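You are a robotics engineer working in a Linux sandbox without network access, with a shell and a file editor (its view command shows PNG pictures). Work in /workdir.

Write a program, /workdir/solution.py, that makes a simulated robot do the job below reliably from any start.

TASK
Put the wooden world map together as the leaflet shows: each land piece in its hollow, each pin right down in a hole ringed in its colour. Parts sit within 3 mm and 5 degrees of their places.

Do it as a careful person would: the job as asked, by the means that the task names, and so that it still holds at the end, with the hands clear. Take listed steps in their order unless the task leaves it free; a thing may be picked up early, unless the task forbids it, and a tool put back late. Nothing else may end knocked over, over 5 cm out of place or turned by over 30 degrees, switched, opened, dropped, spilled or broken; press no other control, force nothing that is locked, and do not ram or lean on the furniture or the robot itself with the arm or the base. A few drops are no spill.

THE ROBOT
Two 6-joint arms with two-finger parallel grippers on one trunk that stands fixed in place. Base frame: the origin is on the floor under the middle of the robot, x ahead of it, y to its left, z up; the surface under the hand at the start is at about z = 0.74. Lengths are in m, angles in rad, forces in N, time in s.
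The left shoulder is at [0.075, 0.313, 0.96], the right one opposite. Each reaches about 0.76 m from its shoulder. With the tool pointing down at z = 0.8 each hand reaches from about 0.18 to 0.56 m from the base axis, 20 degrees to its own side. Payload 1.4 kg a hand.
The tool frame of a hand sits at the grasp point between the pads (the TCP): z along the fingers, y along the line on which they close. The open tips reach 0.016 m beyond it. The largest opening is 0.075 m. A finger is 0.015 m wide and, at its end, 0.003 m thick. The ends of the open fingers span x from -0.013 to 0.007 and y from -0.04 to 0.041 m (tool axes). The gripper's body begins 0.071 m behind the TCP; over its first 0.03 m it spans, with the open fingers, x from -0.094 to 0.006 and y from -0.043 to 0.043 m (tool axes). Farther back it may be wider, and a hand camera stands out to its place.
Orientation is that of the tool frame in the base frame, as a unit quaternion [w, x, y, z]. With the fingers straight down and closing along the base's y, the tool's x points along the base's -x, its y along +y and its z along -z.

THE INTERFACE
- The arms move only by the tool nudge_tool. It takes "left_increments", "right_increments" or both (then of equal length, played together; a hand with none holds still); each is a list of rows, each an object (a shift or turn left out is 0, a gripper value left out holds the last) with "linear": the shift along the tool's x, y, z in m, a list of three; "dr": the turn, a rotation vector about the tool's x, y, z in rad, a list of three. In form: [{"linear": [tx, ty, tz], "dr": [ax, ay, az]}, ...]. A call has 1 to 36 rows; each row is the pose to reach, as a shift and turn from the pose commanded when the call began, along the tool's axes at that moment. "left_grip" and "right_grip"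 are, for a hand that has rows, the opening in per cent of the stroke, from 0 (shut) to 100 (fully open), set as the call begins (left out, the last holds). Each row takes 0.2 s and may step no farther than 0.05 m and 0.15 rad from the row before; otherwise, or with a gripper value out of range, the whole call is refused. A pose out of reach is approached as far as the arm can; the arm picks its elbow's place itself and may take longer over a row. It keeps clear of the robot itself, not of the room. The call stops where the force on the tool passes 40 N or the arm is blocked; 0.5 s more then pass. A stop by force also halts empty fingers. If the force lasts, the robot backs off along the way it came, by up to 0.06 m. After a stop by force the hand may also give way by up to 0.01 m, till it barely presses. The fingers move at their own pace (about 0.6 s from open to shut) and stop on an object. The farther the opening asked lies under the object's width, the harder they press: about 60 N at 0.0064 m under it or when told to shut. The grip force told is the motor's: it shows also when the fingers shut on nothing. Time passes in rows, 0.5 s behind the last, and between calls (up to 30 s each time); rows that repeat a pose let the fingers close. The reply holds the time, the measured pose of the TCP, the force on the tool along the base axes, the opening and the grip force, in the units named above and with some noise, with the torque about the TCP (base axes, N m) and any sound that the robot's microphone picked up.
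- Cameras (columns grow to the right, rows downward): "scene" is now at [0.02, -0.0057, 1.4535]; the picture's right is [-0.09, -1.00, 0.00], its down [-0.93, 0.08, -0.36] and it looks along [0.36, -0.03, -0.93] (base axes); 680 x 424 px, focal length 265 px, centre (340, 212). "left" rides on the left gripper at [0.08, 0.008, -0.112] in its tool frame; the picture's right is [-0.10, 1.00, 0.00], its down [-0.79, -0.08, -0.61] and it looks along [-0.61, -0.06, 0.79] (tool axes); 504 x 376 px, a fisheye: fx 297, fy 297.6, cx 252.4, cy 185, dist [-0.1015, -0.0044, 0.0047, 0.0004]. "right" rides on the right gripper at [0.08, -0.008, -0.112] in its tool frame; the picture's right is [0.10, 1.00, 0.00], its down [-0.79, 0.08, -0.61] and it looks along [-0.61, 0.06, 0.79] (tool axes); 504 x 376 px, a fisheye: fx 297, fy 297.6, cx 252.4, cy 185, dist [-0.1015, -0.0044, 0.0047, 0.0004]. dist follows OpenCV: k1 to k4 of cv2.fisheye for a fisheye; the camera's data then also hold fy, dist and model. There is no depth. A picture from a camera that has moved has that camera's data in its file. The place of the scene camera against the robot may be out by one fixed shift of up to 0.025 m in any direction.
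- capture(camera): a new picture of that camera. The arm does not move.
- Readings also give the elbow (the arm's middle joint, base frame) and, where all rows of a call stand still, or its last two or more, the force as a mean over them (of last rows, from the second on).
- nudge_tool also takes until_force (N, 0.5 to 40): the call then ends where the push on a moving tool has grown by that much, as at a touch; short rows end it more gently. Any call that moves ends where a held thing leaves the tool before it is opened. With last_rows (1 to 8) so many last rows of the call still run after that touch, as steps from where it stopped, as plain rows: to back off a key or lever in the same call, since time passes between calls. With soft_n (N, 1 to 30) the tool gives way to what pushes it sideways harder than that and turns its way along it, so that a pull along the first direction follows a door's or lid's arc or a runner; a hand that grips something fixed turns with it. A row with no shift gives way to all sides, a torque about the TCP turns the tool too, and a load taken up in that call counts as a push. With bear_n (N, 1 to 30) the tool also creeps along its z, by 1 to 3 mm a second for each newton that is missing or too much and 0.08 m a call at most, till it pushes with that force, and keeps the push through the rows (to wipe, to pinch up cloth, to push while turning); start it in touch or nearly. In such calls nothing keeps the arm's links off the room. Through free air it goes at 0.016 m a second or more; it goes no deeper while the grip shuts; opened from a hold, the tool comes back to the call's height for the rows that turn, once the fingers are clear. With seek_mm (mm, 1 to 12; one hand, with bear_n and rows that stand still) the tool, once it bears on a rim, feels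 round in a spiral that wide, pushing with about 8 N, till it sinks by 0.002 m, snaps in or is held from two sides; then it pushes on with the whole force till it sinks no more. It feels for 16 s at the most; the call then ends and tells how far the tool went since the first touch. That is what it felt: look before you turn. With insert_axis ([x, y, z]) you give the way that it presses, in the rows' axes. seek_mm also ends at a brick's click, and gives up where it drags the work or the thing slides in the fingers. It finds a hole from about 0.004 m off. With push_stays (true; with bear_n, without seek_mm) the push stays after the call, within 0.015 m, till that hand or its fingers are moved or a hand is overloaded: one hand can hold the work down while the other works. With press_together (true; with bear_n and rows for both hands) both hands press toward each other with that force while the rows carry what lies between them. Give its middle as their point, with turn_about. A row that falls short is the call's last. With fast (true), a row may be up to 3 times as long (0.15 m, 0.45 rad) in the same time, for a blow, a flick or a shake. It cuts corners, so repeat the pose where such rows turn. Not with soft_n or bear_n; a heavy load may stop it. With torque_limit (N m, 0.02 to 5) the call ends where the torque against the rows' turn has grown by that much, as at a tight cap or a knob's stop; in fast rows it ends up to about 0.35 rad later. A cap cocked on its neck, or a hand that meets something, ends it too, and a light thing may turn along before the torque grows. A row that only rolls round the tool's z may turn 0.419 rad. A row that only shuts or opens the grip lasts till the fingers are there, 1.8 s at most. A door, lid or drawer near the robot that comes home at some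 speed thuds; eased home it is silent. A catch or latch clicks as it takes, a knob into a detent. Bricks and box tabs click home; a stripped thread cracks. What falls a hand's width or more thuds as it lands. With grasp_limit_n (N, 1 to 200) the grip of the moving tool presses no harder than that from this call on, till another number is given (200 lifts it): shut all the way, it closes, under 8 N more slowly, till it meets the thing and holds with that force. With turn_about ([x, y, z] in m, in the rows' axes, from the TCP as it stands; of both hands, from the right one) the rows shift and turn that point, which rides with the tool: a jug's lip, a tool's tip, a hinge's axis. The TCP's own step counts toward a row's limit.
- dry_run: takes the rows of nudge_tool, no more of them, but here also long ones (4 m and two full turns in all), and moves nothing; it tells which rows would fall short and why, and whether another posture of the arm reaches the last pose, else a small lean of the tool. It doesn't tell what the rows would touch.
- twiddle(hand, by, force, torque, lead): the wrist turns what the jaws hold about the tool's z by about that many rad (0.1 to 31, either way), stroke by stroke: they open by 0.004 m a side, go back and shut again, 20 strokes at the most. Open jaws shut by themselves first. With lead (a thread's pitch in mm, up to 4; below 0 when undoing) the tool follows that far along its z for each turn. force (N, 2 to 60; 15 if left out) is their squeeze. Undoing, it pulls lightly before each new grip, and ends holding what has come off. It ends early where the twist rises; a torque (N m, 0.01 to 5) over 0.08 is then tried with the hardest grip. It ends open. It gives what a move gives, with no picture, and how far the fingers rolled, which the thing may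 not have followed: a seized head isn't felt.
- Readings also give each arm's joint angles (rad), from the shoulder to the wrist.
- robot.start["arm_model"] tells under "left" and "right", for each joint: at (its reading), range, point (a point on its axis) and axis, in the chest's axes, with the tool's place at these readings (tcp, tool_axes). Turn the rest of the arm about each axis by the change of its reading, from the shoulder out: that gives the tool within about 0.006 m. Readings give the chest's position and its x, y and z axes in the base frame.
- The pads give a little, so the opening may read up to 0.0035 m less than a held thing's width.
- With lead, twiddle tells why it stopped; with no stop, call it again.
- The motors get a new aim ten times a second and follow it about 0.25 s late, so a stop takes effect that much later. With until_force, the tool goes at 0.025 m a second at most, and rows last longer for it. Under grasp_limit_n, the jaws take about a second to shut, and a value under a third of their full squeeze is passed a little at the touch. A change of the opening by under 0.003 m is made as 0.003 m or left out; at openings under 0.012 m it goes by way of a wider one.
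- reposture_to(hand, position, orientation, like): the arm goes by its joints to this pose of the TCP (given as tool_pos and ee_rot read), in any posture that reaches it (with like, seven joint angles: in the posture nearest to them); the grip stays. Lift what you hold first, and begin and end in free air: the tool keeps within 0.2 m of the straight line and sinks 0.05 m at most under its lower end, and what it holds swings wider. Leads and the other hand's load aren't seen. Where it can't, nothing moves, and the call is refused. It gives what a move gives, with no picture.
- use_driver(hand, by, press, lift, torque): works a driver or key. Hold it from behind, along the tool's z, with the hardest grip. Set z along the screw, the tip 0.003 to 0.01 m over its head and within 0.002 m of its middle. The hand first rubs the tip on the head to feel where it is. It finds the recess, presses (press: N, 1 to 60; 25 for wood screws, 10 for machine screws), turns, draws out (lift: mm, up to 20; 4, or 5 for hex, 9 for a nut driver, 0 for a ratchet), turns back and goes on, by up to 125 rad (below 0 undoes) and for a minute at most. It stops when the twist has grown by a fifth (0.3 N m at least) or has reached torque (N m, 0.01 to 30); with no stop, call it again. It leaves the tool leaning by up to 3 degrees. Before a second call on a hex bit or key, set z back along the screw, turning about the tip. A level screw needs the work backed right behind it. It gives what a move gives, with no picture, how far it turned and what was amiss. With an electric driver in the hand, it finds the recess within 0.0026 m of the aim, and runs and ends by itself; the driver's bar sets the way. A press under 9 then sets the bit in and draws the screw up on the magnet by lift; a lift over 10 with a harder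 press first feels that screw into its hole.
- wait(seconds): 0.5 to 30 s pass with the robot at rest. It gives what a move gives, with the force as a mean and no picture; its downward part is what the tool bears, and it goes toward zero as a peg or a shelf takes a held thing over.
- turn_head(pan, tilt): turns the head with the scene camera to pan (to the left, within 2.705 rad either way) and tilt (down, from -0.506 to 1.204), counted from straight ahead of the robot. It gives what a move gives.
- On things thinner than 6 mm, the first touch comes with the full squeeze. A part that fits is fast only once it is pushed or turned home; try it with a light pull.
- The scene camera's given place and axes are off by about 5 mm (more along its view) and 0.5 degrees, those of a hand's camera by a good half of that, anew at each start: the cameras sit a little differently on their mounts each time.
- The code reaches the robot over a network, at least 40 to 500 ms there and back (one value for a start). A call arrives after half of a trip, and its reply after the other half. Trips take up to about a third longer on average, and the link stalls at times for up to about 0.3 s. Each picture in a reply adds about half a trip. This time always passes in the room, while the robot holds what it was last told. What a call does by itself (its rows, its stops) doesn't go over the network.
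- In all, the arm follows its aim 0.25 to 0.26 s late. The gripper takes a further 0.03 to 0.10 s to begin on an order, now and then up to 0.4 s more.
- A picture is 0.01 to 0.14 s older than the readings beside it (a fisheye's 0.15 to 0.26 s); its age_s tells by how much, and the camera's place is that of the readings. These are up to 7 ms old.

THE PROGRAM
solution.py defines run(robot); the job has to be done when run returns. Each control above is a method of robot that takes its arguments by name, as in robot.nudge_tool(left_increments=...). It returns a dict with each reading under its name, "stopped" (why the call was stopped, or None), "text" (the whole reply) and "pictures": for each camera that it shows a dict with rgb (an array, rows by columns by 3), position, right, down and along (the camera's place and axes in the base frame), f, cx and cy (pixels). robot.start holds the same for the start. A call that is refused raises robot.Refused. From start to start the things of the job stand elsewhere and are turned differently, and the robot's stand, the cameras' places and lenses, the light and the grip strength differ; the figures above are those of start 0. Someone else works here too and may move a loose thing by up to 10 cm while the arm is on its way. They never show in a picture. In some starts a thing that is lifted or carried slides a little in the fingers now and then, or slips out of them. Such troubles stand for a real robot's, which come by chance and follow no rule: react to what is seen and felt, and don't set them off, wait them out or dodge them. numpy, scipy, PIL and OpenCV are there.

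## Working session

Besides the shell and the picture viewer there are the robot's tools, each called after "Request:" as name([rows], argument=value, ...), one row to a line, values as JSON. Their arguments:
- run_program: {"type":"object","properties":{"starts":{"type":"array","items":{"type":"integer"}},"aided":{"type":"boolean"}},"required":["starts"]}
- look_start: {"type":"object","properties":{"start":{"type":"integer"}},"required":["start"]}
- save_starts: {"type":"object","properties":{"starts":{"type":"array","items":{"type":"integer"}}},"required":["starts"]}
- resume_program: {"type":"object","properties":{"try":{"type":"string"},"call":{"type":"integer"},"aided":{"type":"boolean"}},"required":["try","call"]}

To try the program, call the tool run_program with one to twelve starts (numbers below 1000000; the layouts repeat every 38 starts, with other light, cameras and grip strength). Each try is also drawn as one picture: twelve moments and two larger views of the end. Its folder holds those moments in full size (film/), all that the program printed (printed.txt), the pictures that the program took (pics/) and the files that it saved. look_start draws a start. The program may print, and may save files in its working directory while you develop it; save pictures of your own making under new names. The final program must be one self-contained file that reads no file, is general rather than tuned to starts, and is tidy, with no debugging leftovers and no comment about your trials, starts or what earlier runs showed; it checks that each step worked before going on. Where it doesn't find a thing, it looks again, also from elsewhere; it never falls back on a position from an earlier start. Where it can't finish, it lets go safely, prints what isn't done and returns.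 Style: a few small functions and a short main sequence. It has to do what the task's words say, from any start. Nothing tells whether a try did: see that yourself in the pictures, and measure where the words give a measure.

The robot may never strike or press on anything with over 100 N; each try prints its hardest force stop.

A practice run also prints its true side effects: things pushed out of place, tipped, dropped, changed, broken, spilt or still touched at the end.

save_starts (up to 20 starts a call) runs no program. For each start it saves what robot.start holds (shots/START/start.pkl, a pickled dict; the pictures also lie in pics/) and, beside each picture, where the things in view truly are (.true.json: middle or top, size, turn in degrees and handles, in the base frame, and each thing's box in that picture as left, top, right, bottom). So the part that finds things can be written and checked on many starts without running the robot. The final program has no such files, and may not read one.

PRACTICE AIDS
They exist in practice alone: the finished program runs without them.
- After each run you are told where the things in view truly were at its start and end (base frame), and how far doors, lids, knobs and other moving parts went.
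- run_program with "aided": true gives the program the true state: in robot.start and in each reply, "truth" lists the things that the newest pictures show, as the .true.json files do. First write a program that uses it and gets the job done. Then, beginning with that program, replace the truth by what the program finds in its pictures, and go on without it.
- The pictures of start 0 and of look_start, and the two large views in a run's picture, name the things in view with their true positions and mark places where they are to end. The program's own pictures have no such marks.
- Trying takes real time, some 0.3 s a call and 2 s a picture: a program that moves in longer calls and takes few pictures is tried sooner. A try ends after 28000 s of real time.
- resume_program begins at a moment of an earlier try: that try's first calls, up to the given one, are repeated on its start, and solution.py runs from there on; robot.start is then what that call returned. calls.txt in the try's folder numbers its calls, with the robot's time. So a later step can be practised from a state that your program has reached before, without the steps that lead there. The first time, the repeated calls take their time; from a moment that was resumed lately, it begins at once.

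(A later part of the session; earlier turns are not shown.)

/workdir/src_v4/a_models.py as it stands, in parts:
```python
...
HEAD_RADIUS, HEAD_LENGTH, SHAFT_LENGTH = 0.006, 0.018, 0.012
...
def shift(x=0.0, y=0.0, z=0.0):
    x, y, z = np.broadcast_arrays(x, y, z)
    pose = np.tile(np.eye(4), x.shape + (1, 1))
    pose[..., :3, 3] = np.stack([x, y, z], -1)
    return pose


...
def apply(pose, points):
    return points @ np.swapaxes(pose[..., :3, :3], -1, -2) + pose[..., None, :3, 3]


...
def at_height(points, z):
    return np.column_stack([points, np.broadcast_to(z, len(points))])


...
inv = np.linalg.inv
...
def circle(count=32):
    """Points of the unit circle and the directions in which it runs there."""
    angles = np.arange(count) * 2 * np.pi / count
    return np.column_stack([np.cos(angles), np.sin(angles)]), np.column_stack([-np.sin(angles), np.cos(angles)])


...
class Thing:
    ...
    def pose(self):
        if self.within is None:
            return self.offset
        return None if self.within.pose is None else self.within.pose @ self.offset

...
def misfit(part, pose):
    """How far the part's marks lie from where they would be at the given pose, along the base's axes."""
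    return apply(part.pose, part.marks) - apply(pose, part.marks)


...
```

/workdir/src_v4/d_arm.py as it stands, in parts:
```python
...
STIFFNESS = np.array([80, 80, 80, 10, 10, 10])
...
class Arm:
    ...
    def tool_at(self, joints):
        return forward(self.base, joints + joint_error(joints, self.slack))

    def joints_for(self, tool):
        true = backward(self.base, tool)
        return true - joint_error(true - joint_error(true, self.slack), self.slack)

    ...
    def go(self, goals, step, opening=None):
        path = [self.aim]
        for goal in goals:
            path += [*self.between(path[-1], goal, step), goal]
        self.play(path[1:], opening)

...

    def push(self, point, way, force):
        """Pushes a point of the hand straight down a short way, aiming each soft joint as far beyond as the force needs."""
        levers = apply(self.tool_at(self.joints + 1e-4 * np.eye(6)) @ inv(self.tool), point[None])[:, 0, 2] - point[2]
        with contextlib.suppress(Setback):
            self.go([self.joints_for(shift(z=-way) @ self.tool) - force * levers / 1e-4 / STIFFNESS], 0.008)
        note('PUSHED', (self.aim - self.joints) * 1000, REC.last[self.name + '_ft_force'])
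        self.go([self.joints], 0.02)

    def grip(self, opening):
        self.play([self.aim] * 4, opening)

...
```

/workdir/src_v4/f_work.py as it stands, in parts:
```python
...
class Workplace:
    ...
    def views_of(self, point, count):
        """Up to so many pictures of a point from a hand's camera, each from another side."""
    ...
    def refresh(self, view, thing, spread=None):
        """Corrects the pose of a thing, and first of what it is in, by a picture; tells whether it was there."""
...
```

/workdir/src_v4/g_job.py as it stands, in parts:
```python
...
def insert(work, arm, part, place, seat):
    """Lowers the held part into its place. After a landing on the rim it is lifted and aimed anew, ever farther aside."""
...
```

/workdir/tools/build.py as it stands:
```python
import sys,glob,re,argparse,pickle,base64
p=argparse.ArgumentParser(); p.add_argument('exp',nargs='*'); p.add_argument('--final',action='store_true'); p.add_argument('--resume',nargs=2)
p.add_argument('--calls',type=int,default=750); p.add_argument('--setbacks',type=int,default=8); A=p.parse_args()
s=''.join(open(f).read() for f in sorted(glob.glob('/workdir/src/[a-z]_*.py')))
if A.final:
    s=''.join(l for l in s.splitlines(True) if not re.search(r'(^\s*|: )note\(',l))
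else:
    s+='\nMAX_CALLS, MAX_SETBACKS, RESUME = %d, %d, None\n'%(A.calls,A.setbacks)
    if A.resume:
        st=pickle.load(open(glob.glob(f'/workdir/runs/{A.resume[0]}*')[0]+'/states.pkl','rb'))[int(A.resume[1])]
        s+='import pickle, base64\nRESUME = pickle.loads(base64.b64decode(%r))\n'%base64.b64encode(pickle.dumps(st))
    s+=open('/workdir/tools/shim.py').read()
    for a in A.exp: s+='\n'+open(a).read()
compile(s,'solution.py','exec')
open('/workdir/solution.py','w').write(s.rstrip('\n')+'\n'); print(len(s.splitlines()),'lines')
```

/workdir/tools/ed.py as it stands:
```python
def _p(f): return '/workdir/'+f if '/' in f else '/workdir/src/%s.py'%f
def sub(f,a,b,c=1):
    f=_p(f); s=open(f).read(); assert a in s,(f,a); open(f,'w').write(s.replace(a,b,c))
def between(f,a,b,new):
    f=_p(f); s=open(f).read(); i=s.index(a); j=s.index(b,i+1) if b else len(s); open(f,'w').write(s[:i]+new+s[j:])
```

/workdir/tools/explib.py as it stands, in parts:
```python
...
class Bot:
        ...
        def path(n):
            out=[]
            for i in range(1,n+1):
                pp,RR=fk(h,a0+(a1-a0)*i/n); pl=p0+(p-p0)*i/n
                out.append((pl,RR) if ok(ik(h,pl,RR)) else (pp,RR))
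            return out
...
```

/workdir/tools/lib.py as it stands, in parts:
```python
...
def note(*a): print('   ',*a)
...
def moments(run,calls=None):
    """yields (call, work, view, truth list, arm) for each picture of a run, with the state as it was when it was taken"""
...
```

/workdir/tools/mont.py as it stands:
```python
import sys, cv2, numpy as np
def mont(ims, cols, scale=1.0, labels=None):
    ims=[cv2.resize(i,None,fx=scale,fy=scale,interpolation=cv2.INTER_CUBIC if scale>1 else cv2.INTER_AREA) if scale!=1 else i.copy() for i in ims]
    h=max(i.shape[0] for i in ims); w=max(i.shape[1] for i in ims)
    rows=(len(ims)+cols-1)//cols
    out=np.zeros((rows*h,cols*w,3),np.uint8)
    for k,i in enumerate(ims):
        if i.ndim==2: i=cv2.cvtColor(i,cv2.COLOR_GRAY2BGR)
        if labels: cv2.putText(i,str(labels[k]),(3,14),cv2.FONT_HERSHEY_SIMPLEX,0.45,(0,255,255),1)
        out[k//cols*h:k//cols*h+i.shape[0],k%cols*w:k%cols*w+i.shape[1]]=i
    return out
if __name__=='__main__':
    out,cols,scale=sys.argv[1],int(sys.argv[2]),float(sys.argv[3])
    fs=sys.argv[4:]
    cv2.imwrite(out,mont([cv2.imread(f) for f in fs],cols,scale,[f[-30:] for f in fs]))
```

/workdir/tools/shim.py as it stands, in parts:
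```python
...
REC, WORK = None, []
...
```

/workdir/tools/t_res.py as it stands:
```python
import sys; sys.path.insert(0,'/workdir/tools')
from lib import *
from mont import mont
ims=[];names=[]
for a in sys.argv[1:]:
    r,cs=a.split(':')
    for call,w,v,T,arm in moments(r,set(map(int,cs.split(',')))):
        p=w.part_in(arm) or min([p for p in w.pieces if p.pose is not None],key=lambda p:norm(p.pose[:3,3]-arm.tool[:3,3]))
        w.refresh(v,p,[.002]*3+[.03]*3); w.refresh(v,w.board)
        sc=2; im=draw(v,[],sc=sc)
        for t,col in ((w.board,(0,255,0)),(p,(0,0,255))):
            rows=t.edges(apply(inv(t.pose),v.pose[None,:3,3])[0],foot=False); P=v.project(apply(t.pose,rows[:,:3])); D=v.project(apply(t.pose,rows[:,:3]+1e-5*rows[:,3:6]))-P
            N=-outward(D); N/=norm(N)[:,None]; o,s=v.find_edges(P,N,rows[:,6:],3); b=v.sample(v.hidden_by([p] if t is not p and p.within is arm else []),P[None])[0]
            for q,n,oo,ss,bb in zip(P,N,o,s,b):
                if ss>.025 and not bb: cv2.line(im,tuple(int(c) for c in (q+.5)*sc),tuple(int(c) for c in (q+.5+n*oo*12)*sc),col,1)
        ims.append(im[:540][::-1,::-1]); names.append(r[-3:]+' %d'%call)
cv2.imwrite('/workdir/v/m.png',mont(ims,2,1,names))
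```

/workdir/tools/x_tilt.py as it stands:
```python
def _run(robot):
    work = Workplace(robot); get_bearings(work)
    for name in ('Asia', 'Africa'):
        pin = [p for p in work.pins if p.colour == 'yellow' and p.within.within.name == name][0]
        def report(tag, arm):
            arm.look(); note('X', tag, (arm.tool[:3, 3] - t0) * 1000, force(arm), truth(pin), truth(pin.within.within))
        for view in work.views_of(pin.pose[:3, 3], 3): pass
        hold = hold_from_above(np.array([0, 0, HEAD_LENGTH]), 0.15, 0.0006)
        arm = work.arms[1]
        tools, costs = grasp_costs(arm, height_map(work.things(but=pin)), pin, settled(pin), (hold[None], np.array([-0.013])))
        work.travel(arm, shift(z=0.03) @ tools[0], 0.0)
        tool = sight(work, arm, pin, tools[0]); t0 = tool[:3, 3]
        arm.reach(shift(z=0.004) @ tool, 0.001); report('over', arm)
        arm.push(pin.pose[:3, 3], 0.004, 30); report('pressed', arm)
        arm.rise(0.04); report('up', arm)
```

```bash
cd /workdir && for d in runs/01[78]*; do echo "== $d"; grep -h -B1 -A4 "PUSHED" $d/printed.txt | grep "PUSHED\|INSERT" | sed -e 's/^ *\[\([0-9]*\) p[0-9]* t[0-9]*\]/\1/' -e 's/T\[.*\] t/t/' -e 's/INSERT//' | paste - - - | tr -s ' ' | cut -c1-250; done
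```

```text
== runs/017_start1
268 blue pin [ 1.43 -2.18 7.45] [-11.81 1.64 9.04] [-1.1 1.2 4.8] t0	269 PUSHED [ 3.74 194.52 120.66 310.55 11.99 0.73] [-0.8, -1.1, 25.9]	271 blue pin [ 0.6 -1.99 -1.17] [-10.35 -0.94 -0.5 ] [ 2.1 -3.4 4. ] t0
291 PUSHED [0. 0. 0. 0. 0. 0.] [-7.8, 11.5, 9.7]	293 green pin [ 1.25 -2.31 -0.4 ] [-18.24 20.05 4.45] [-1.8 3.5 3.5] t0	315 yellow pin [ 5.83 -8.65 1.71] [ 122.3 -110.42 -16.43] [-0.5 1.1 6.5] t4
316 PUSHED [ 2.44 181.19 131.83 333.42 17.73 -2.62] [0.8, -3.7, 24.3]	318 yellow pin [ 4.38 -7.62 -8.23] [ 138.61 -112.52 -17.55] [-2.6 2.3 2. ] t3	339 yellow pin [-17.87 39.57 -8.57] [27.88 16.31 5.36] [ 0.3 -1.9 4. ] t34
340 PUSHED [ -16.69 119.59 99.83 -113.06 -117.81 35.45] [0.9, 2.5, 17.4]	342 yellow pin [-11.07 29.84 -19.12] [17.36 57.96 11.52] [ 0. -0.3 1.1] t67	
== runs/017_start2
296 PUSHED [0. 0. 0. 0. 0. 0.] [-4.1, 8.4, 8.4]	298 blue pin [ 0.37 -0.19 -0.18] [ -3.64 -19.67 -12.24] [-2. 5.4 7.5] t4	318 green pin [ 1.37 -1.36 7.01] [-8.75 8.03 -6.7 ] [-0.2 -0.5 5.4] t0
319 PUSHED [ 1.49 174.57 128.71 177.3 17.86 -1.63] [0.4, -1.2, 27.1]	321 green pin [ 0.52 -0.99 -1.62] [ 3.75 3.41 -2.88] [-1.5 1.9 5.9] t0	342 yellow pin [ 0.22 -0.92 6.82] [-2.85 0.4 -0.11] [0.5 0.3 7.1] t0
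343 PUSHED [ 0.6 167.19 113.1 69.7 5.36 1.23] [0.2, 0.2, 26.6]	345 yellow pin [ 0.07 -0.16 -1.9 ] [14.18 -3.81 0.61] [ 1. -1.1 3.7] t1	366 yellow pin [-0.08 0.38 8.49] [-2.07 -1.82 2.51] [ 1.4 -1.4 7.3] t1
367 PUSHED [ 0.69 145.94 83.33 -129.15 -8.72 -2.24] [-0.1, 1.6, 28.1]	369 yellow pin [-0.31 0.89 -0.51] [-1.55 -6.67 5.11] [-1.8 3.2 1.1] t0	388 red pin [ 0.5 -0.21 7.26] [-6.37 2.02 1.36] [-1.1 1.2 6.4] t0
389 PUSHED [ 1.75 163.93 117.29 61.51 4.08 0.23] [1.3, -1.9, 27.8]	391 red pin [-0.4 -0.03 -1.24] [10.61 -1.37 4.94] [-1.2 1.7 2.4] t0	409 green pin [ 0.12 -0.35 7.05] [-3.42 1.85 -6.79] [ 0.2 -0.8 6.2] t1
410 PUSHED [ 3.27 120.66 70.96 -128.21 -9.1 -0.62] [-1.1, 1.2, 27.2]	412 green pin [-0.27 -0.12 -1.87] [ 2.77 -0.24 -8.54] [-0.6 0.8 1.8] t1	432 blue pin [ 1.34 -0.67 5.17] [-5.25 2.25 0.44] [ 0.1 -0.1 4.9] t1
433 PUSHED [ -0.15 128.14 77.49 -126.74 -12.23 -3.89] [-1.8, 0.6, 28.0]	435 blue pin [ 0.14 -0.22 -2.35] [-1.7 -3.61 -4.62] [ 0. -1.4 2.3] t1	456 red pin [ 0.25 -0.41 7.22] [-1.76 5.69 -0.68] [-0.1 -0.2 5.9] t0
457 PUSHED [ 0.44 127.49 71.68 -127.35 2.21 0.02] [-0.3, 0.6, 28.3]	459 red pin [-0.17 -0.09 -1.69] [ 2.04 -2.58 0.1 ] [1.1 0.5 1.7] t0	
== runs/017_start20
== runs/017_start3
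== runs/017_start7
== runs/017_start8
236 blue pin [ 0.8 -2.2 7.46] [-7.25 2.64 -5.57] [ 2. -3. 3.3] t0	237 PUSHED [ 0.56 202.06 126. 307.1 -6.15 1.33] [-0.9, 0.7, 26.3]	239 blue pin [ 0.54 -1.02 -0.99] [ 7.02 2.24 -5.33] [-2.4 4.3 1.3] t1
260 PUSHED [0. 0. 0. 0. 0. 0.] [-11.4, 15.7, 16.3]	262 green pin [ 1.96 -1.55 -0.34] [-18.16 1.67 4.09] [-1.9 2.3 2.2] t0	283 yellow pin [ 0.34 -0.68 7.76] [-14.52 3.15 -0.09] [-1.7 3.1 4.9] t1
284 PUSHED [ -1.84 190.35 129.6 299.18 -12.92 3.76] [-0.6, 1.8, 25.1]		
== runs/018_start20
247 blue pin [ 0.04 -0.55 6.41] [-20.8 1.37 -7.96] [0.7 0. 6. ] t1	248 PUSHED [ 1.26 173.35 88.76 112.01 11.27 -2.73] [0.5, -1.1, 26.9]	250 blue pin [ 0.12 -0.45 -0.36] [-17.63 -1.1 -3.11] [-0.2 1. 2.1] t0
269 green pin [0.27 0.93 9.04] [-6.64 -1.38 2.58] [-1.7 1.7 5. ] t0	270 PUSHED [ 1.48 175.04 101.52 89.61 6.2 -2.59] [-0.9, 0.6, 25.7]	272 green pin [-0.37 0.54 -0.59] [-4.25 1.61 5.63] [-3.3 3.7 2.2] t0
299 yellow pin [-0.26 0.88 10.19] [ 6.29 -28.16 -1.36] [-1.4 1.6 3.5] t1	300 PUSHED [ 3.35 161.28 81.85 -56.4 454.28 -0.97] [-1.8, 0.5, 27.6]	302 yellow pin [0.53 1.05 1.95] [10.11 -7.67 -7.88] [ 1.1 -0.3 0.3] t1
346 yellow pin [0.1 0.06 7.85] [-11.89 1.9 -3.1 ] [-1.2 1.5 7.5] t1	347 PUSHED [ 1.68 139.25 80.11 95.07 6.11 0.89] [1.3, -0.3, 26.4]	349 yellow pin [ 0.12 0.36 -0.67] [-11.66 2.87 -5.8 ] [-1. 1. 1.8] t0
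381 red pin [-0.22 0.2 8.2 ] [-12.81 4.01 9.3 ] [-1. 1.1 3.9] t1	382 PUSHED [ 2.01 171.93 82.39 112.62 5.41 -0.17] [1.2, -0.1, 26.6]	384 red pin [-0.17 0.02 -1.02] [-18.02 0.14 11.45] [-1.3 0.5 1.5] t0
404 green pin [-0.2 -0.01 7.99] [2.42 5.42 0.59] [-0.3 1.2 5.2] t1	405 PUSHED [ 4.49 120.64 57.53 -116.95 -6.36 -3.62] [-0.3, 0.9, 27.8]	407 green pin [-0.49 0.57 -0.85] [-2.98 4.54 1.62] [1.4 0. 3.7] t0
426 blue pin [-0.61 0.33 8.57] [-0.24 7.53 -1.05] [-0.2 -0.5 5.5] t0	427 PUSHED [ -0.4 139.08 59.1 -109.51 -17.32 2.9 ] [0.1, 0.0, 27.5]	429 blue pin [-0.91 0.58 -0.36] [-1.17 10.8 -1.97] [-1. 1.7 0.5] t0
449 red pin [ 0.08 -0.24 7.55] [-0.61 3.78 1.73] [-0.5 0.1 4.4] t1	450 PUSHED [ -1.98 129.87 69.29 -108.69 -0.51 0.37] [0.0, -0.2, 26.0]	452 red pin [-0.43 -0.26 -1.19] [ 3.31 -1.49 1.26] [-0.4 0.3 2. ] t0
== runs/018_start22
295 blue pin [-0.09 -0.7 6.26] [5.74 2.55 0.82] [-0.1 -0.2 5.2] t0	296 PUSHED [ 2.85 173.47 92.14 101.39 -2.6 0.47] [0.2, -1.5, 26.8]	298 blue pin [ 0.13 -0.32 -2.17] [ 3.1 3.8 -0.87] [ 2.3 -5. 1.5] t0
317 green pin [0.38 0.65 8.19] [ 6.62 -1.14 0.64] [0. 1.2 5. ] t0	318 PUSHED [ 2.32 187.51 80.77 95.95 -1.29 1.5 ] [-0.9, -0.6, 27.5]	320 green pin [-0.26 0.55 -0.46] [16.37 -1.47 0.89] [-3. 4.2 2.4] t0
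339 yellow pin [ 0.41 -1.17 7.61] [-3.23 -8.55 -2.35] [0.1 0.5 5.3] t1	340 PUSHED [ -0.44 167.97 84.46 30.69 117.07 -1.52] [-0.2, -1.5, 27.7]	342 yellow pin [-0.54 -1.48 -1.64] [-0.13 -0.58 -2.16] [ 2.6 -2.3 2.7] t0
== runs/018_start26
== runs/018_start34
270 PUSHED [0. 0. 0. 0. 0. 0.] [-3.3, 8.0, 5.1]	272 blue pin [ 0.93 -1.78 -0.53] [ 8.23 4.88 -8.67] [-1.5 2.7 1.9] t1	297 PUSHED [0. 0. 0. 0. 0. 0.] [-4.4, 6.8, 5.9]
299 green pin [-0.11 0.02 -0.37] [-1.14 -3.76 4.89] [-2.4 3.6 1.4] t1	323 PUSHED [0. 0. 0. 0. 0. 0.] [-7.3, 10.1, 8.9]	325 yellow pin [-0.55 -0.09 0.08] [39.69 0.16 4.95] [-2.9 2.6 1.9] t1
365 yellow pin [ 0.24 3.29 11.98] [ 0.57 -13.81 7.88] [-3. 2.4 6.8] t1	366 PUSHED [ 21.44 194.41 104.88 19.38 366.08 -22.93] [-1.9, -2.0, 31.3]	368 yellow pin [0.68 1.56 1.47] [-4.95 89.34 15.54] [-5.2 3.7 0.7] t4
400 PUSHED [0. 0. 0. 0. 0. 0.] [-6.6, 8.1, 6.4]	402 red pin [-0.22 -0.62 0.11] [41.54 -6.7 0.13] [-1.8 2.3 1.9] t1	423 green pin [ 0.29 -0.56 7.41] [ 8.04 -0.81 3.72] [-2.2 2.2 5.8] t0
424 PUSHED [ 2.23 154.71 101.64 192.78 11.73 -2.18] [0.2, -0.2, 25.9]	426 green pin [ 0.16 0.08 -1.23] [ 0.12 -2.8 2.97] [ 2.1 -0.9 3.2] t0	445 blue pin [0.11 0.5 7.23] [ 1.61 -1.06 -0.47] [-1.3 1.3 4.7] t0
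446 PUSHED [ 3.17 162.55 112.44 176.55 14.37 -0.18] [-0.8, 0.6, 26.6]	448 blue pin [-0.84 0.59 -0.65] [-11.82 -4.79 0.27] [-2.5 2.1 2. ] t1	467 red pin [ 0.07 -0.15 8.54] [ 5.58 -2.85 2.4 ] [0.3 1.2 7.3] t0
468 PUSHED [ -1.07 158.8 104.22 184.94 -0.04 1.07] [-0.4, 0.7, 26.1]	470 red pin [ 0.01 -0.17 -1.29] [-0.75 -3.97 2.66] [-1.7 0.8 1.6] t0	
== runs/018_start7
230 blue pin [ 0.56 -0.92 8.88] [ 5.37 5.96 10.61] [-1. 0.5 5.6] t0	231 PUSHED [ 4.53 191.85 93.71 213.98 13.71 0.98] [-0.4, -1.1, 27.4]	233 blue pin [ 0.67 -0.76 0.63] [14.15 4.06 10.07] [ 1.4 -2.9 2.9] t1
252 green pin [0.17 0.27 9.24] [ 9.87 3.18 -6.84] [-4.2 6.5 4.4] t1	253 PUSHED [ 5.8 186.5 120.85 189.36 10.73 -0.06] [0.1, -1.3, 27.5]	255 green pin [-0.09 0.58 -0.41] [ 5.5 0.19 -8.01] [-1.8 2.8 1.3] t0
276 yellow pin [-0.5 0.34 8. ] [25.33 0.17 -2.4 ] [-0.1 1.7 3.8] t1	277 PUSHED [ 3.5 176.77 107.28 207.25 12.44 -2.06] [-1.0, -0.9, 25.6]	279 yellow pin [-0.17 0.51 0.84] [23.19 0.4 2.74] [-1.5 0.7 3.6] t1
== runs/018_start9
231 blue pin [0.75 0.19 8.77] [ 1.95 -2.86 1.39] [-0.4 0. 5.7] t0	232 PUSHED [ 6.31 204.1 115.16 307.47 9.56 -4.82] [-1.3, -1.2, 25.9]	234 blue pin [ 0.41 -0.22 -0.77] [ 4.96 -2.27 -3.77] [ 1.9 -5.5 3.9] t0
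256 PUSHED [0. 0. 0. 0. 0. 0.] [-4.0, 10.4, 7.6]		
```

```bash
cd /workdir && cat > /tmp/e2.py <<'E'
import sys; sys.path.insert(0,'/workdir/tools')
from ed import *
between('d_arm','    def push(','    def grip(','''    def push(self, point, way, forces):
        """Moves down a short way and exerts the forces in turn at a point, aiming each soft joint as far beyond as they need."""
        levers = (apply(self.tool_at(self.joints + 1e-4 * np.eye(6)) @ inv(self.tool), point[None])[:, 0] - point) / 1e-4
        with contextlib.suppress(Setback):
            self.go(self.joints_for(shift(z=-way) @ self.tool) + forces @ levers.T / STIFFNESS, 0.008)
        note('PUSHED', (self.aim - self.joints) * 1000, REC.last[self.name + '_ft_force'])
        self.go([self.joints], 0.02)

''')
sub('tools/x_tilt.py',"arm.push(pin.pose[:3, 3], 0.004, 30)","arm.push(pin.pose[:3, 3] + [0, 0, HEAD_LENGTH], 0.004, at_height(np.vstack([[0, 0], 7 * circle(6)[0], [7, 0], [0, 0]]), -30))")
sub('tools/x_tilt.py',"        for view in work.views_of(pin.pose[:3, 3], 3): pass\n","")
E
python /tmp/e2.py; python tools/build.py tools/x_tilt.py --resume 020_start34 45
```

```text
1579 lines
```

Request:
resume_program(try="020_start34", call=426, aided=true)

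```text
start 34: the program ran to its end; ended at 831 s after 26 calls; force stops 0; side effects: none; picture: runs/022_start34/film.png
truly, at the start (base frame, m): map board middle [0.44, -0.128, 0.749], turned -91.0 degrees; north america piece middle [0.357, 0.211, 0.756], turned -88.0 degrees; south america piece middle [0.484, 0.324, 0.747], turned -3.0 degrees; greenland piece middle [0.49, 0.222, 0.747], turned 103.0 degrees; africa piece middle [0.422, -0.429, 0.756], turned -84.0 degrees; europe piece middle [0.39, -0.593, 0.747], turned 177.0 degrees; asia piece middle [0.273, -0.516, 0.756], turned -93.0 degrees; australia piece middle [0.485, -0.547, 0.747], turned -167.0 degrees; blue map pin middle [0.593, 0.246, 0.761], turned -96.0 degrees; green map pin middle [0.589, 0.21, 0.761], turned -96.0 degrees; red map pin middle [0.585, 0.174, 0.761], turned -96.0 degrees; yellow map pin middle [0.581, 0.138, 0.761], turned -96.0 degrees; blue map pin middle [0.629, 0.242, 0.761], turned -96.0 degrees; green map pin middle [0.625, 0.206, 0.761], turned -96.0 degrees
truly, at the end (base frame, m): map board middle [0.44, -0.128, 0.749], turned -91.0 degrees; north america piece middle [0.483, 0.009, 0.77], turned -92.0 degrees; south america piece middle [0.392, -0.052, 0.761], turned -91.0 degrees; greenland piece middle [0.524, -0.07, 0.761], turned -90.0 degrees; africa piece middle [0.421, -0.14, 0.77], turned -91.0 degrees; europe piece middle [0.498, -0.152, 0.761], turned -91.0 degrees; asia piece middle [0.477, -0.249, 0.77], turned -92.0 degrees; australia piece middle [0.38, -0.278, 0.761], turned -91.0 degrees; blue map pin middle [0.381, -0.279, 0.771], turned -152.0 degrees; green map pin middle [0.462, -0.252, 0.771], turned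 -141.0 degrees; red map pin middle [0.585, 0.174, 0.761], turned -96.0 degrees; yellow map pin middle [0.457, -0.213, 0.771], turned -132.0 degrees; blue map pin middle [0.628, 0.241, 0.761], turned -96.0 degrees; green map pin middle [0.624, 0.206, 0.761], turned -96.0 degrees; red map pin middle [0.621, 0.17, 0.761], turned -96.0 degrees; yellow map pin middle [0.396, -0.151, 0.771], turned -31.0 degrees
                                                                                                                                                                                                                                                                                                                                                                                                                                                                                                                                                                                                                                                                                                                                                                                                                                                                                                                                                                                                                                                                                                                                                                                                                                                                                                                                                                                                                                                                                                                                                                                                                                                                                                                                                                                                                                                                                                                                                                                                                                                                     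                                                                                                                                                                                                                                                                                                                                                          
real 185 s, cpu 1 s, setbacks 0 undone ['the green pin of South America', 'the red pin of North America', 'the blue pin of North America', 'the red pin of Europe']
```

```bash
cd /workdir && grep " X \|STOP\|SOUND\|PUSH\| at \|width\|Setb\|rror" runs/022_start34/printed.txt | cut -c1-220
```

```text
   [6 p2 t784] X over [0.1  0.37 4.43] [1.  0.8 0.6] T[0.457, -0.212] [0.756, 0.787] t6 T[0.477, -0.249] [0.754, 0.786] t0
   [9 p2 t800] PUSHED [  4.87 126.    70.5  -40.37  -3.18  -4.86] [0.9, -0.3, 25.6]
   [11 p3 t802] X pressed [-1.78 -2.    0.28] [-0.9 -1.   2.6] T[0.457, -0.213] [0.756, 0.786] t1 T[0.477, -0.249] [0.754, 0.786] t0
   [13 p4 t805] X up [-2.43 -2.1  37.98] [-0.2 -0.2  0.1] T[0.457, -0.213] [0.756, 0.786] t1 T[0.477, -0.249] [0.754, 0.786] t0
   [19 p6 t810] X over [0.61 0.19 4.55] [-0.3  0.3 -0.4] T[0.396, -0.151] [0.756, 0.787] t3 T[0.421, -0.141] [0.754, 0.786] t0
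   [22 p6 t827] PUSHED [ -0.95 116.35  65.55 -33.72   6.36  -3.58] [-0.1, -0.1, 25.8]
   [24 p7 t828] X pressed [-0.42 -0.9   0.74] [-0.7 -0.9  1.5] T[0.396, -0.151] [0.756, 0.786] t0 T[0.421, -0.14] [0.754, 0.786] t0
   [26 p8 t831] X up [-1.87 -1.64 38.99] [ 0.2  0.  -1. ] T[0.396, -0.151] [0.756, 0.786] t0 T[0.421, -0.14] [0.754, 0.786] t0
```

```bash
cd /workdir && cat > tools/t_ins.py <<'E'
import sys; sys.path.insert(0,'/workdir/tools')
from lib import *
import lib,os,re
lib.note=lambda *a:None
res={}
for d in sorted(sum([glob.glob('/workdir/runs/%s*'%a) for a in sys.argv[1:]],[])):
    run=os.path.basename(d); want={}
    for l in open(d+'/printed.txt'):
        m=re.match(r'\s*\[(\d+) p(\d+).*INSERT ([A-Z][A-Za-z ]+?) \[.*T\[.*?\] \[(.*?), (.*?)\]',l)
        if m: want[int(m[1])]=(m[3],(float(m[4])+float(m[5]))/2)
    for call,w,v,T,arm in moments(run,set(want)):
        name,mid=want[call]
        p=[p for p in w.pieces if p.name==name][0]; tz=mid-(0.761 if p.knob is None else 0.770)
        if tz>0.006: continue
        o0=p.offset; w.refresh(v,w.board); row=[]
        for b in (None,0.05,0.1,1):
            p.offset=o0
            for _ in range(2): w.refresh(v,p,[0.002]*3+[0.02]*3+([b] if b else []))
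            row.append((misfit(p,p.hollow.pose).mean(0)[2]-tz)*1000)
        res.setdefault(name,{}).setdefault(run[:3]+run[9:],[]).append(row)
for n,r in res.items():
    print(n,'rms',np.sqrt(np.mean([np.mean(np.square(x),0) for x in r.values()],0)))
    for k,x in r.items():
        if n in ('Greenland','Australia'): print('    ',k,len(x),np.mean(x,0))
E
python tools/t_ins.py 017 018
```

```text
Greenland rms [2.01 2.02 2.03 2.5 ]
     0171 1 [-0.73 -0.76 -0.83 -1.98]
     0172 2 [-1.48 -1.46 -1.49 -2.16]
     01720 1 [-1.92 -1.92 -1.92 -2.24]
     0173 1 [-1.15 -1.27 -1.2  -1.86]
     0177 1 [-2.04 -2.02 -2.06 -3.28]
     0178 1 [-1.3  -1.33 -1.38 -2.13]
     01820 3 [-0.4  -0.39 -0.38 -0.29]
     01822 1 [-0.46 -0.41 -0.46 -0.58]
     01826 19 [3.34 3.35 3.32 3.05]
     01834 2 [-1.02 -1.01 -1.   -0.86]
     0187 2 [-0.64 -0.67 -0.73 -1.53]
     0189 1 [-0.95 -0.97 -1.04 -2.33]
South America rms [0.49 0.41 0.33 0.26]
North America rms [0.51 0.46 0.43 0.42]
Australia rms [1.39 1.36 1.29 1.25]
     0171 1 [-1.82 -1.76 -1.7  -1.15]
     0172 2 [-1.03 -1.01 -0.95 -0.58]
     0173 1 [-1.88 -1.86 -1.82 -1.55]
     0177 1 [-0.72 -0.72 -0.59  0.97]
     0178 1 [-1.16 -1.2  -1.1  -0.73]
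     01820 6 [-1.76 -1.75 -1.69 -1.23]
     01822 15 [-0.41 -0.32 -0.06  2.01]
     01834 1 [-1.78 -1.67 -1.57 -0.94]
     0187 5 [0.12 0.17 0.37 1.69]
     0189 1 [-1.72 -1.67 -1.49 -0.31]
Europe rms [0.67 0.64 0.56 0.66]
Africa rms [0.59 0.63 0.71 0.9 ]
Asia rms [0.67 0.7  0.74 0.78]
```

```bash
cd /workdir && grep "INSERT" runs/018_start26/printed.txt | cut -c1-150 | head -30; python tools/t_res.py 018_start26:69,71,235,241
```

```text
   [67 p29 t167] INSERT Greenland [ 1.51 -0.81  8.85] [-1.74 -2.83 -8.16] [0.2 1.3 1. ] T[0.396, -0.108] [0.763, 0.778] t1
   [69 p30 t170] INSERT Greenland [ 1.9  -0.21  4.28] [ 4.24  7.42 10.07] [-0.8 -0.1  7.6] T[0.396, -0.108] [0.759, 0.774] t0
   [71 p31 t174] INSERT Greenland [-0.07 -0.9  -0.66] [ 16.73   0.81 -11.49] [-0.8 -1.3  3.6] T[0.394, -0.109] [0.754, 0.768] t0
   [101 p42 t214] INSERT Greenland [-1.06 -3.6   7.43] [ -8.14 -25.74 -17.96] [1.2 0.4 0.2] T[0.392, -0.112] [0.762, 0.78] t3
   [103 p43 t217] INSERT Greenland [3.22 0.24 4.38] [  0.47 -17.34  -3.59] [-0.8  0.1  3.2] T[0.397, -0.107] [0.759, 0.774] t2
   [105 p44 t220] INSERT Greenland [ 0.02 -0.74 -0.03] [ -2.24 -12.26   5.68] [-0.6 -0.6  3.1] T[0.394, -0.108] [0.754, 0.769] t1
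   [133 p55 t259] INSERT Greenland [ 0.63 -0.74 10.93] [  9.3  -13.46 -13.64] [-1.6 -0.2  0.2] T[0.393, -0.11] [0.767, 0.784] t4
   [135 p56 t261] INSERT Greenland [ 1.65  0.41 -2.07] [  2.   -10.43   6.73] [ 0.4 -0.2  2.8] T[0.394, -0.109] [0.754, 0.771] t4
   [165 p67 t301] INSERT Greenland [ 0.29 -0.25  8.31] [  1.14 -13.04 -11.75] [-0.6 -0.1 -0.3] T[0.393, -0.109] [0.764, 0.782] t5
   [167 p68 t304] INSERT Greenland [ 1.59 -0.23 -1.68] [ 0.55 -4.44  1.3 ] [0.2 0.4 2.8] T[0.394, -0.109] [0.754, 0.771] t4
   [197 p79 t344] INSERT Greenland [ 1.66 -0.55 11.07] [  4.39  -9.95 -11.07] [-0.5 -0.5 -0.3] T[0.395, -0.11] [0.765, 0.783] t4
   [199 p80 t347] INSERT Greenland [ 0.33 -1.32  3.23] [ -8.82 -17.39  -7.17] [-0.9 -0.8  5.5] T[0.394, -0.11] [0.758, 0.775] t4
   [201 p81 t351] INSERT Greenland [ 0.71 -0.84 -0.86] [-27.47 -14.05   0.51] [ 0.1 -0.7  2.6] T[0.394, -0.109] [0.754, 0.77] t3
   [231 p92 t391] INSERT Greenland [0.28 0.54 9.21] [ 11.01 -12.9   -7.29] [-1.3 -0.1 -0.3] T[0.396, -0.11] [0.759, 0.78] t7
   [233 p93 t394] INSERT Greenland [2.02 1.34 8.85] [9.91 3.95 5.16] [-0.7 -1.1  6.4] T[0.398, -0.11] [0.758, 0.779] t6
   [235 p94 t397] INSERT Greenland [-1.61 -0.3   6.92] [-5.32 -3.05  3.98] [0.5 1.6 5.2] T[0.395, -0.111] [0.756, 0.776] t6
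   [237 p95 t401] INSERT Greenland [-1.91 -0.57  7.23] [-8.37 -4.8   0.98] [0.4 1.2 6.2] T[0.395, -0.111] [0.756, 0.776] t6
   [239 p96 t404] INSERT Greenland [2.5  1.37 9.67] [-2.69  1.48 -3.27] [-0.8 -0.5  5.8] T[0.399, -0.109] [0.759, 0.778] t5
   [241 p97 t408] INSERT Greenland [-0.54 -1.15 10.12] [20.17 26.49 -7.2 ] [-2.3 -1.   6.5] T[0.397, -0.11] [0.758, 0.774] t1
   [243 p98 t412] INSERT Greenland [ 1.92 -1.56 10.81] [ 6.45 18.09  5.83] [-0.5 -1.2  4.5] T[0.4, -0.11] [0.759, 0.775] t2
   [245 p99 t416] INSERT Greenland [ 0.35 -2.18 11.39] [ 14.13   9.87 -13.05] [-0.7 -2.   6.4] T[0.399, -0.11] [0.756, 0.775] t6
   [247 p100 t419] INSERT Greenland [ 0.23  0.73 11.74] [11.71  7.9   8.39] [-1.7 -1.2  6.3] T[0.399, -0.107] [0.756, 0.776] t6
   [249 p101 t423] INSERT Greenland [-0.55  0.78 12.13] [6.82 4.17 1.09] [-1.9 -1.9  6. ] T[0.398, -0.107] [0.756, 0.776] t7
   [251 p102 t427] INSERT Greenland [-0.82  0.64 12.38] [ 2.66  3.21 -0.74] [-2.4 -1.3  7.1] T[0.398, -0.107] [0.755, 0.775] t9
   [253 p103 t430] INSERT Greenland [ 0.86  1.34 12.34] [14.87 17.93  3.16] [0.2 0.  7.4] T[0.4, -0.105] [0.755, 0.775] t10
   [255 p104 t434] INSERT Greenland [ 0.11  0.7  12.59] [11.56 18.17  4.65] [-3.  -2.   4.8] T[0.4, -0.106] [0.755, 0.775] t10
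   [257 p105 t438] INSERT Greenland [-1.95  0.03 12.99] [ 9.   25.2  -2.91] [-1.2 -0.4  6.7] T[0.398, -0.107] [0.753, 0.775] t13
   [259 p106 t441] INSERT Greenland [ 2.07  0.36 13.74] [10.95 21.86  1.87] [-0.9 -0.4  5.8] T[0.402, -0.106] [0.753, 0.776] t14
      refresh Greenland 1.00 [-0.27 -0.04 -0.09 -6.97  8.25 12.03] 
      refresh board 0.95 [-0.34 -0.54 -0.51 -2.43 -2.37  1.74] 
      refresh Greenland 1.00 [  0.19   0.38   0.04  12.89  -7.23 -11.87] 
      refresh board 0.95 [-0.35  0.01  0.57  1.72  0.56  0.84] 
      refresh Greenland 0.92 [ 0.26 -0.27  0.44 -7.83 -4.48 -1.64] 
      refresh board 0.95 [ 0.25  0.23  0.7  -0.66 -1.94 -0.36] 
      refresh Greenland 1.00 [ 0.97  0.04  1.25 31.45 35.47  2.24] 
      refresh board 0.96 [ 0.41 -0.01 -0.04 -0.6  -0.65  0.5 ] 
```

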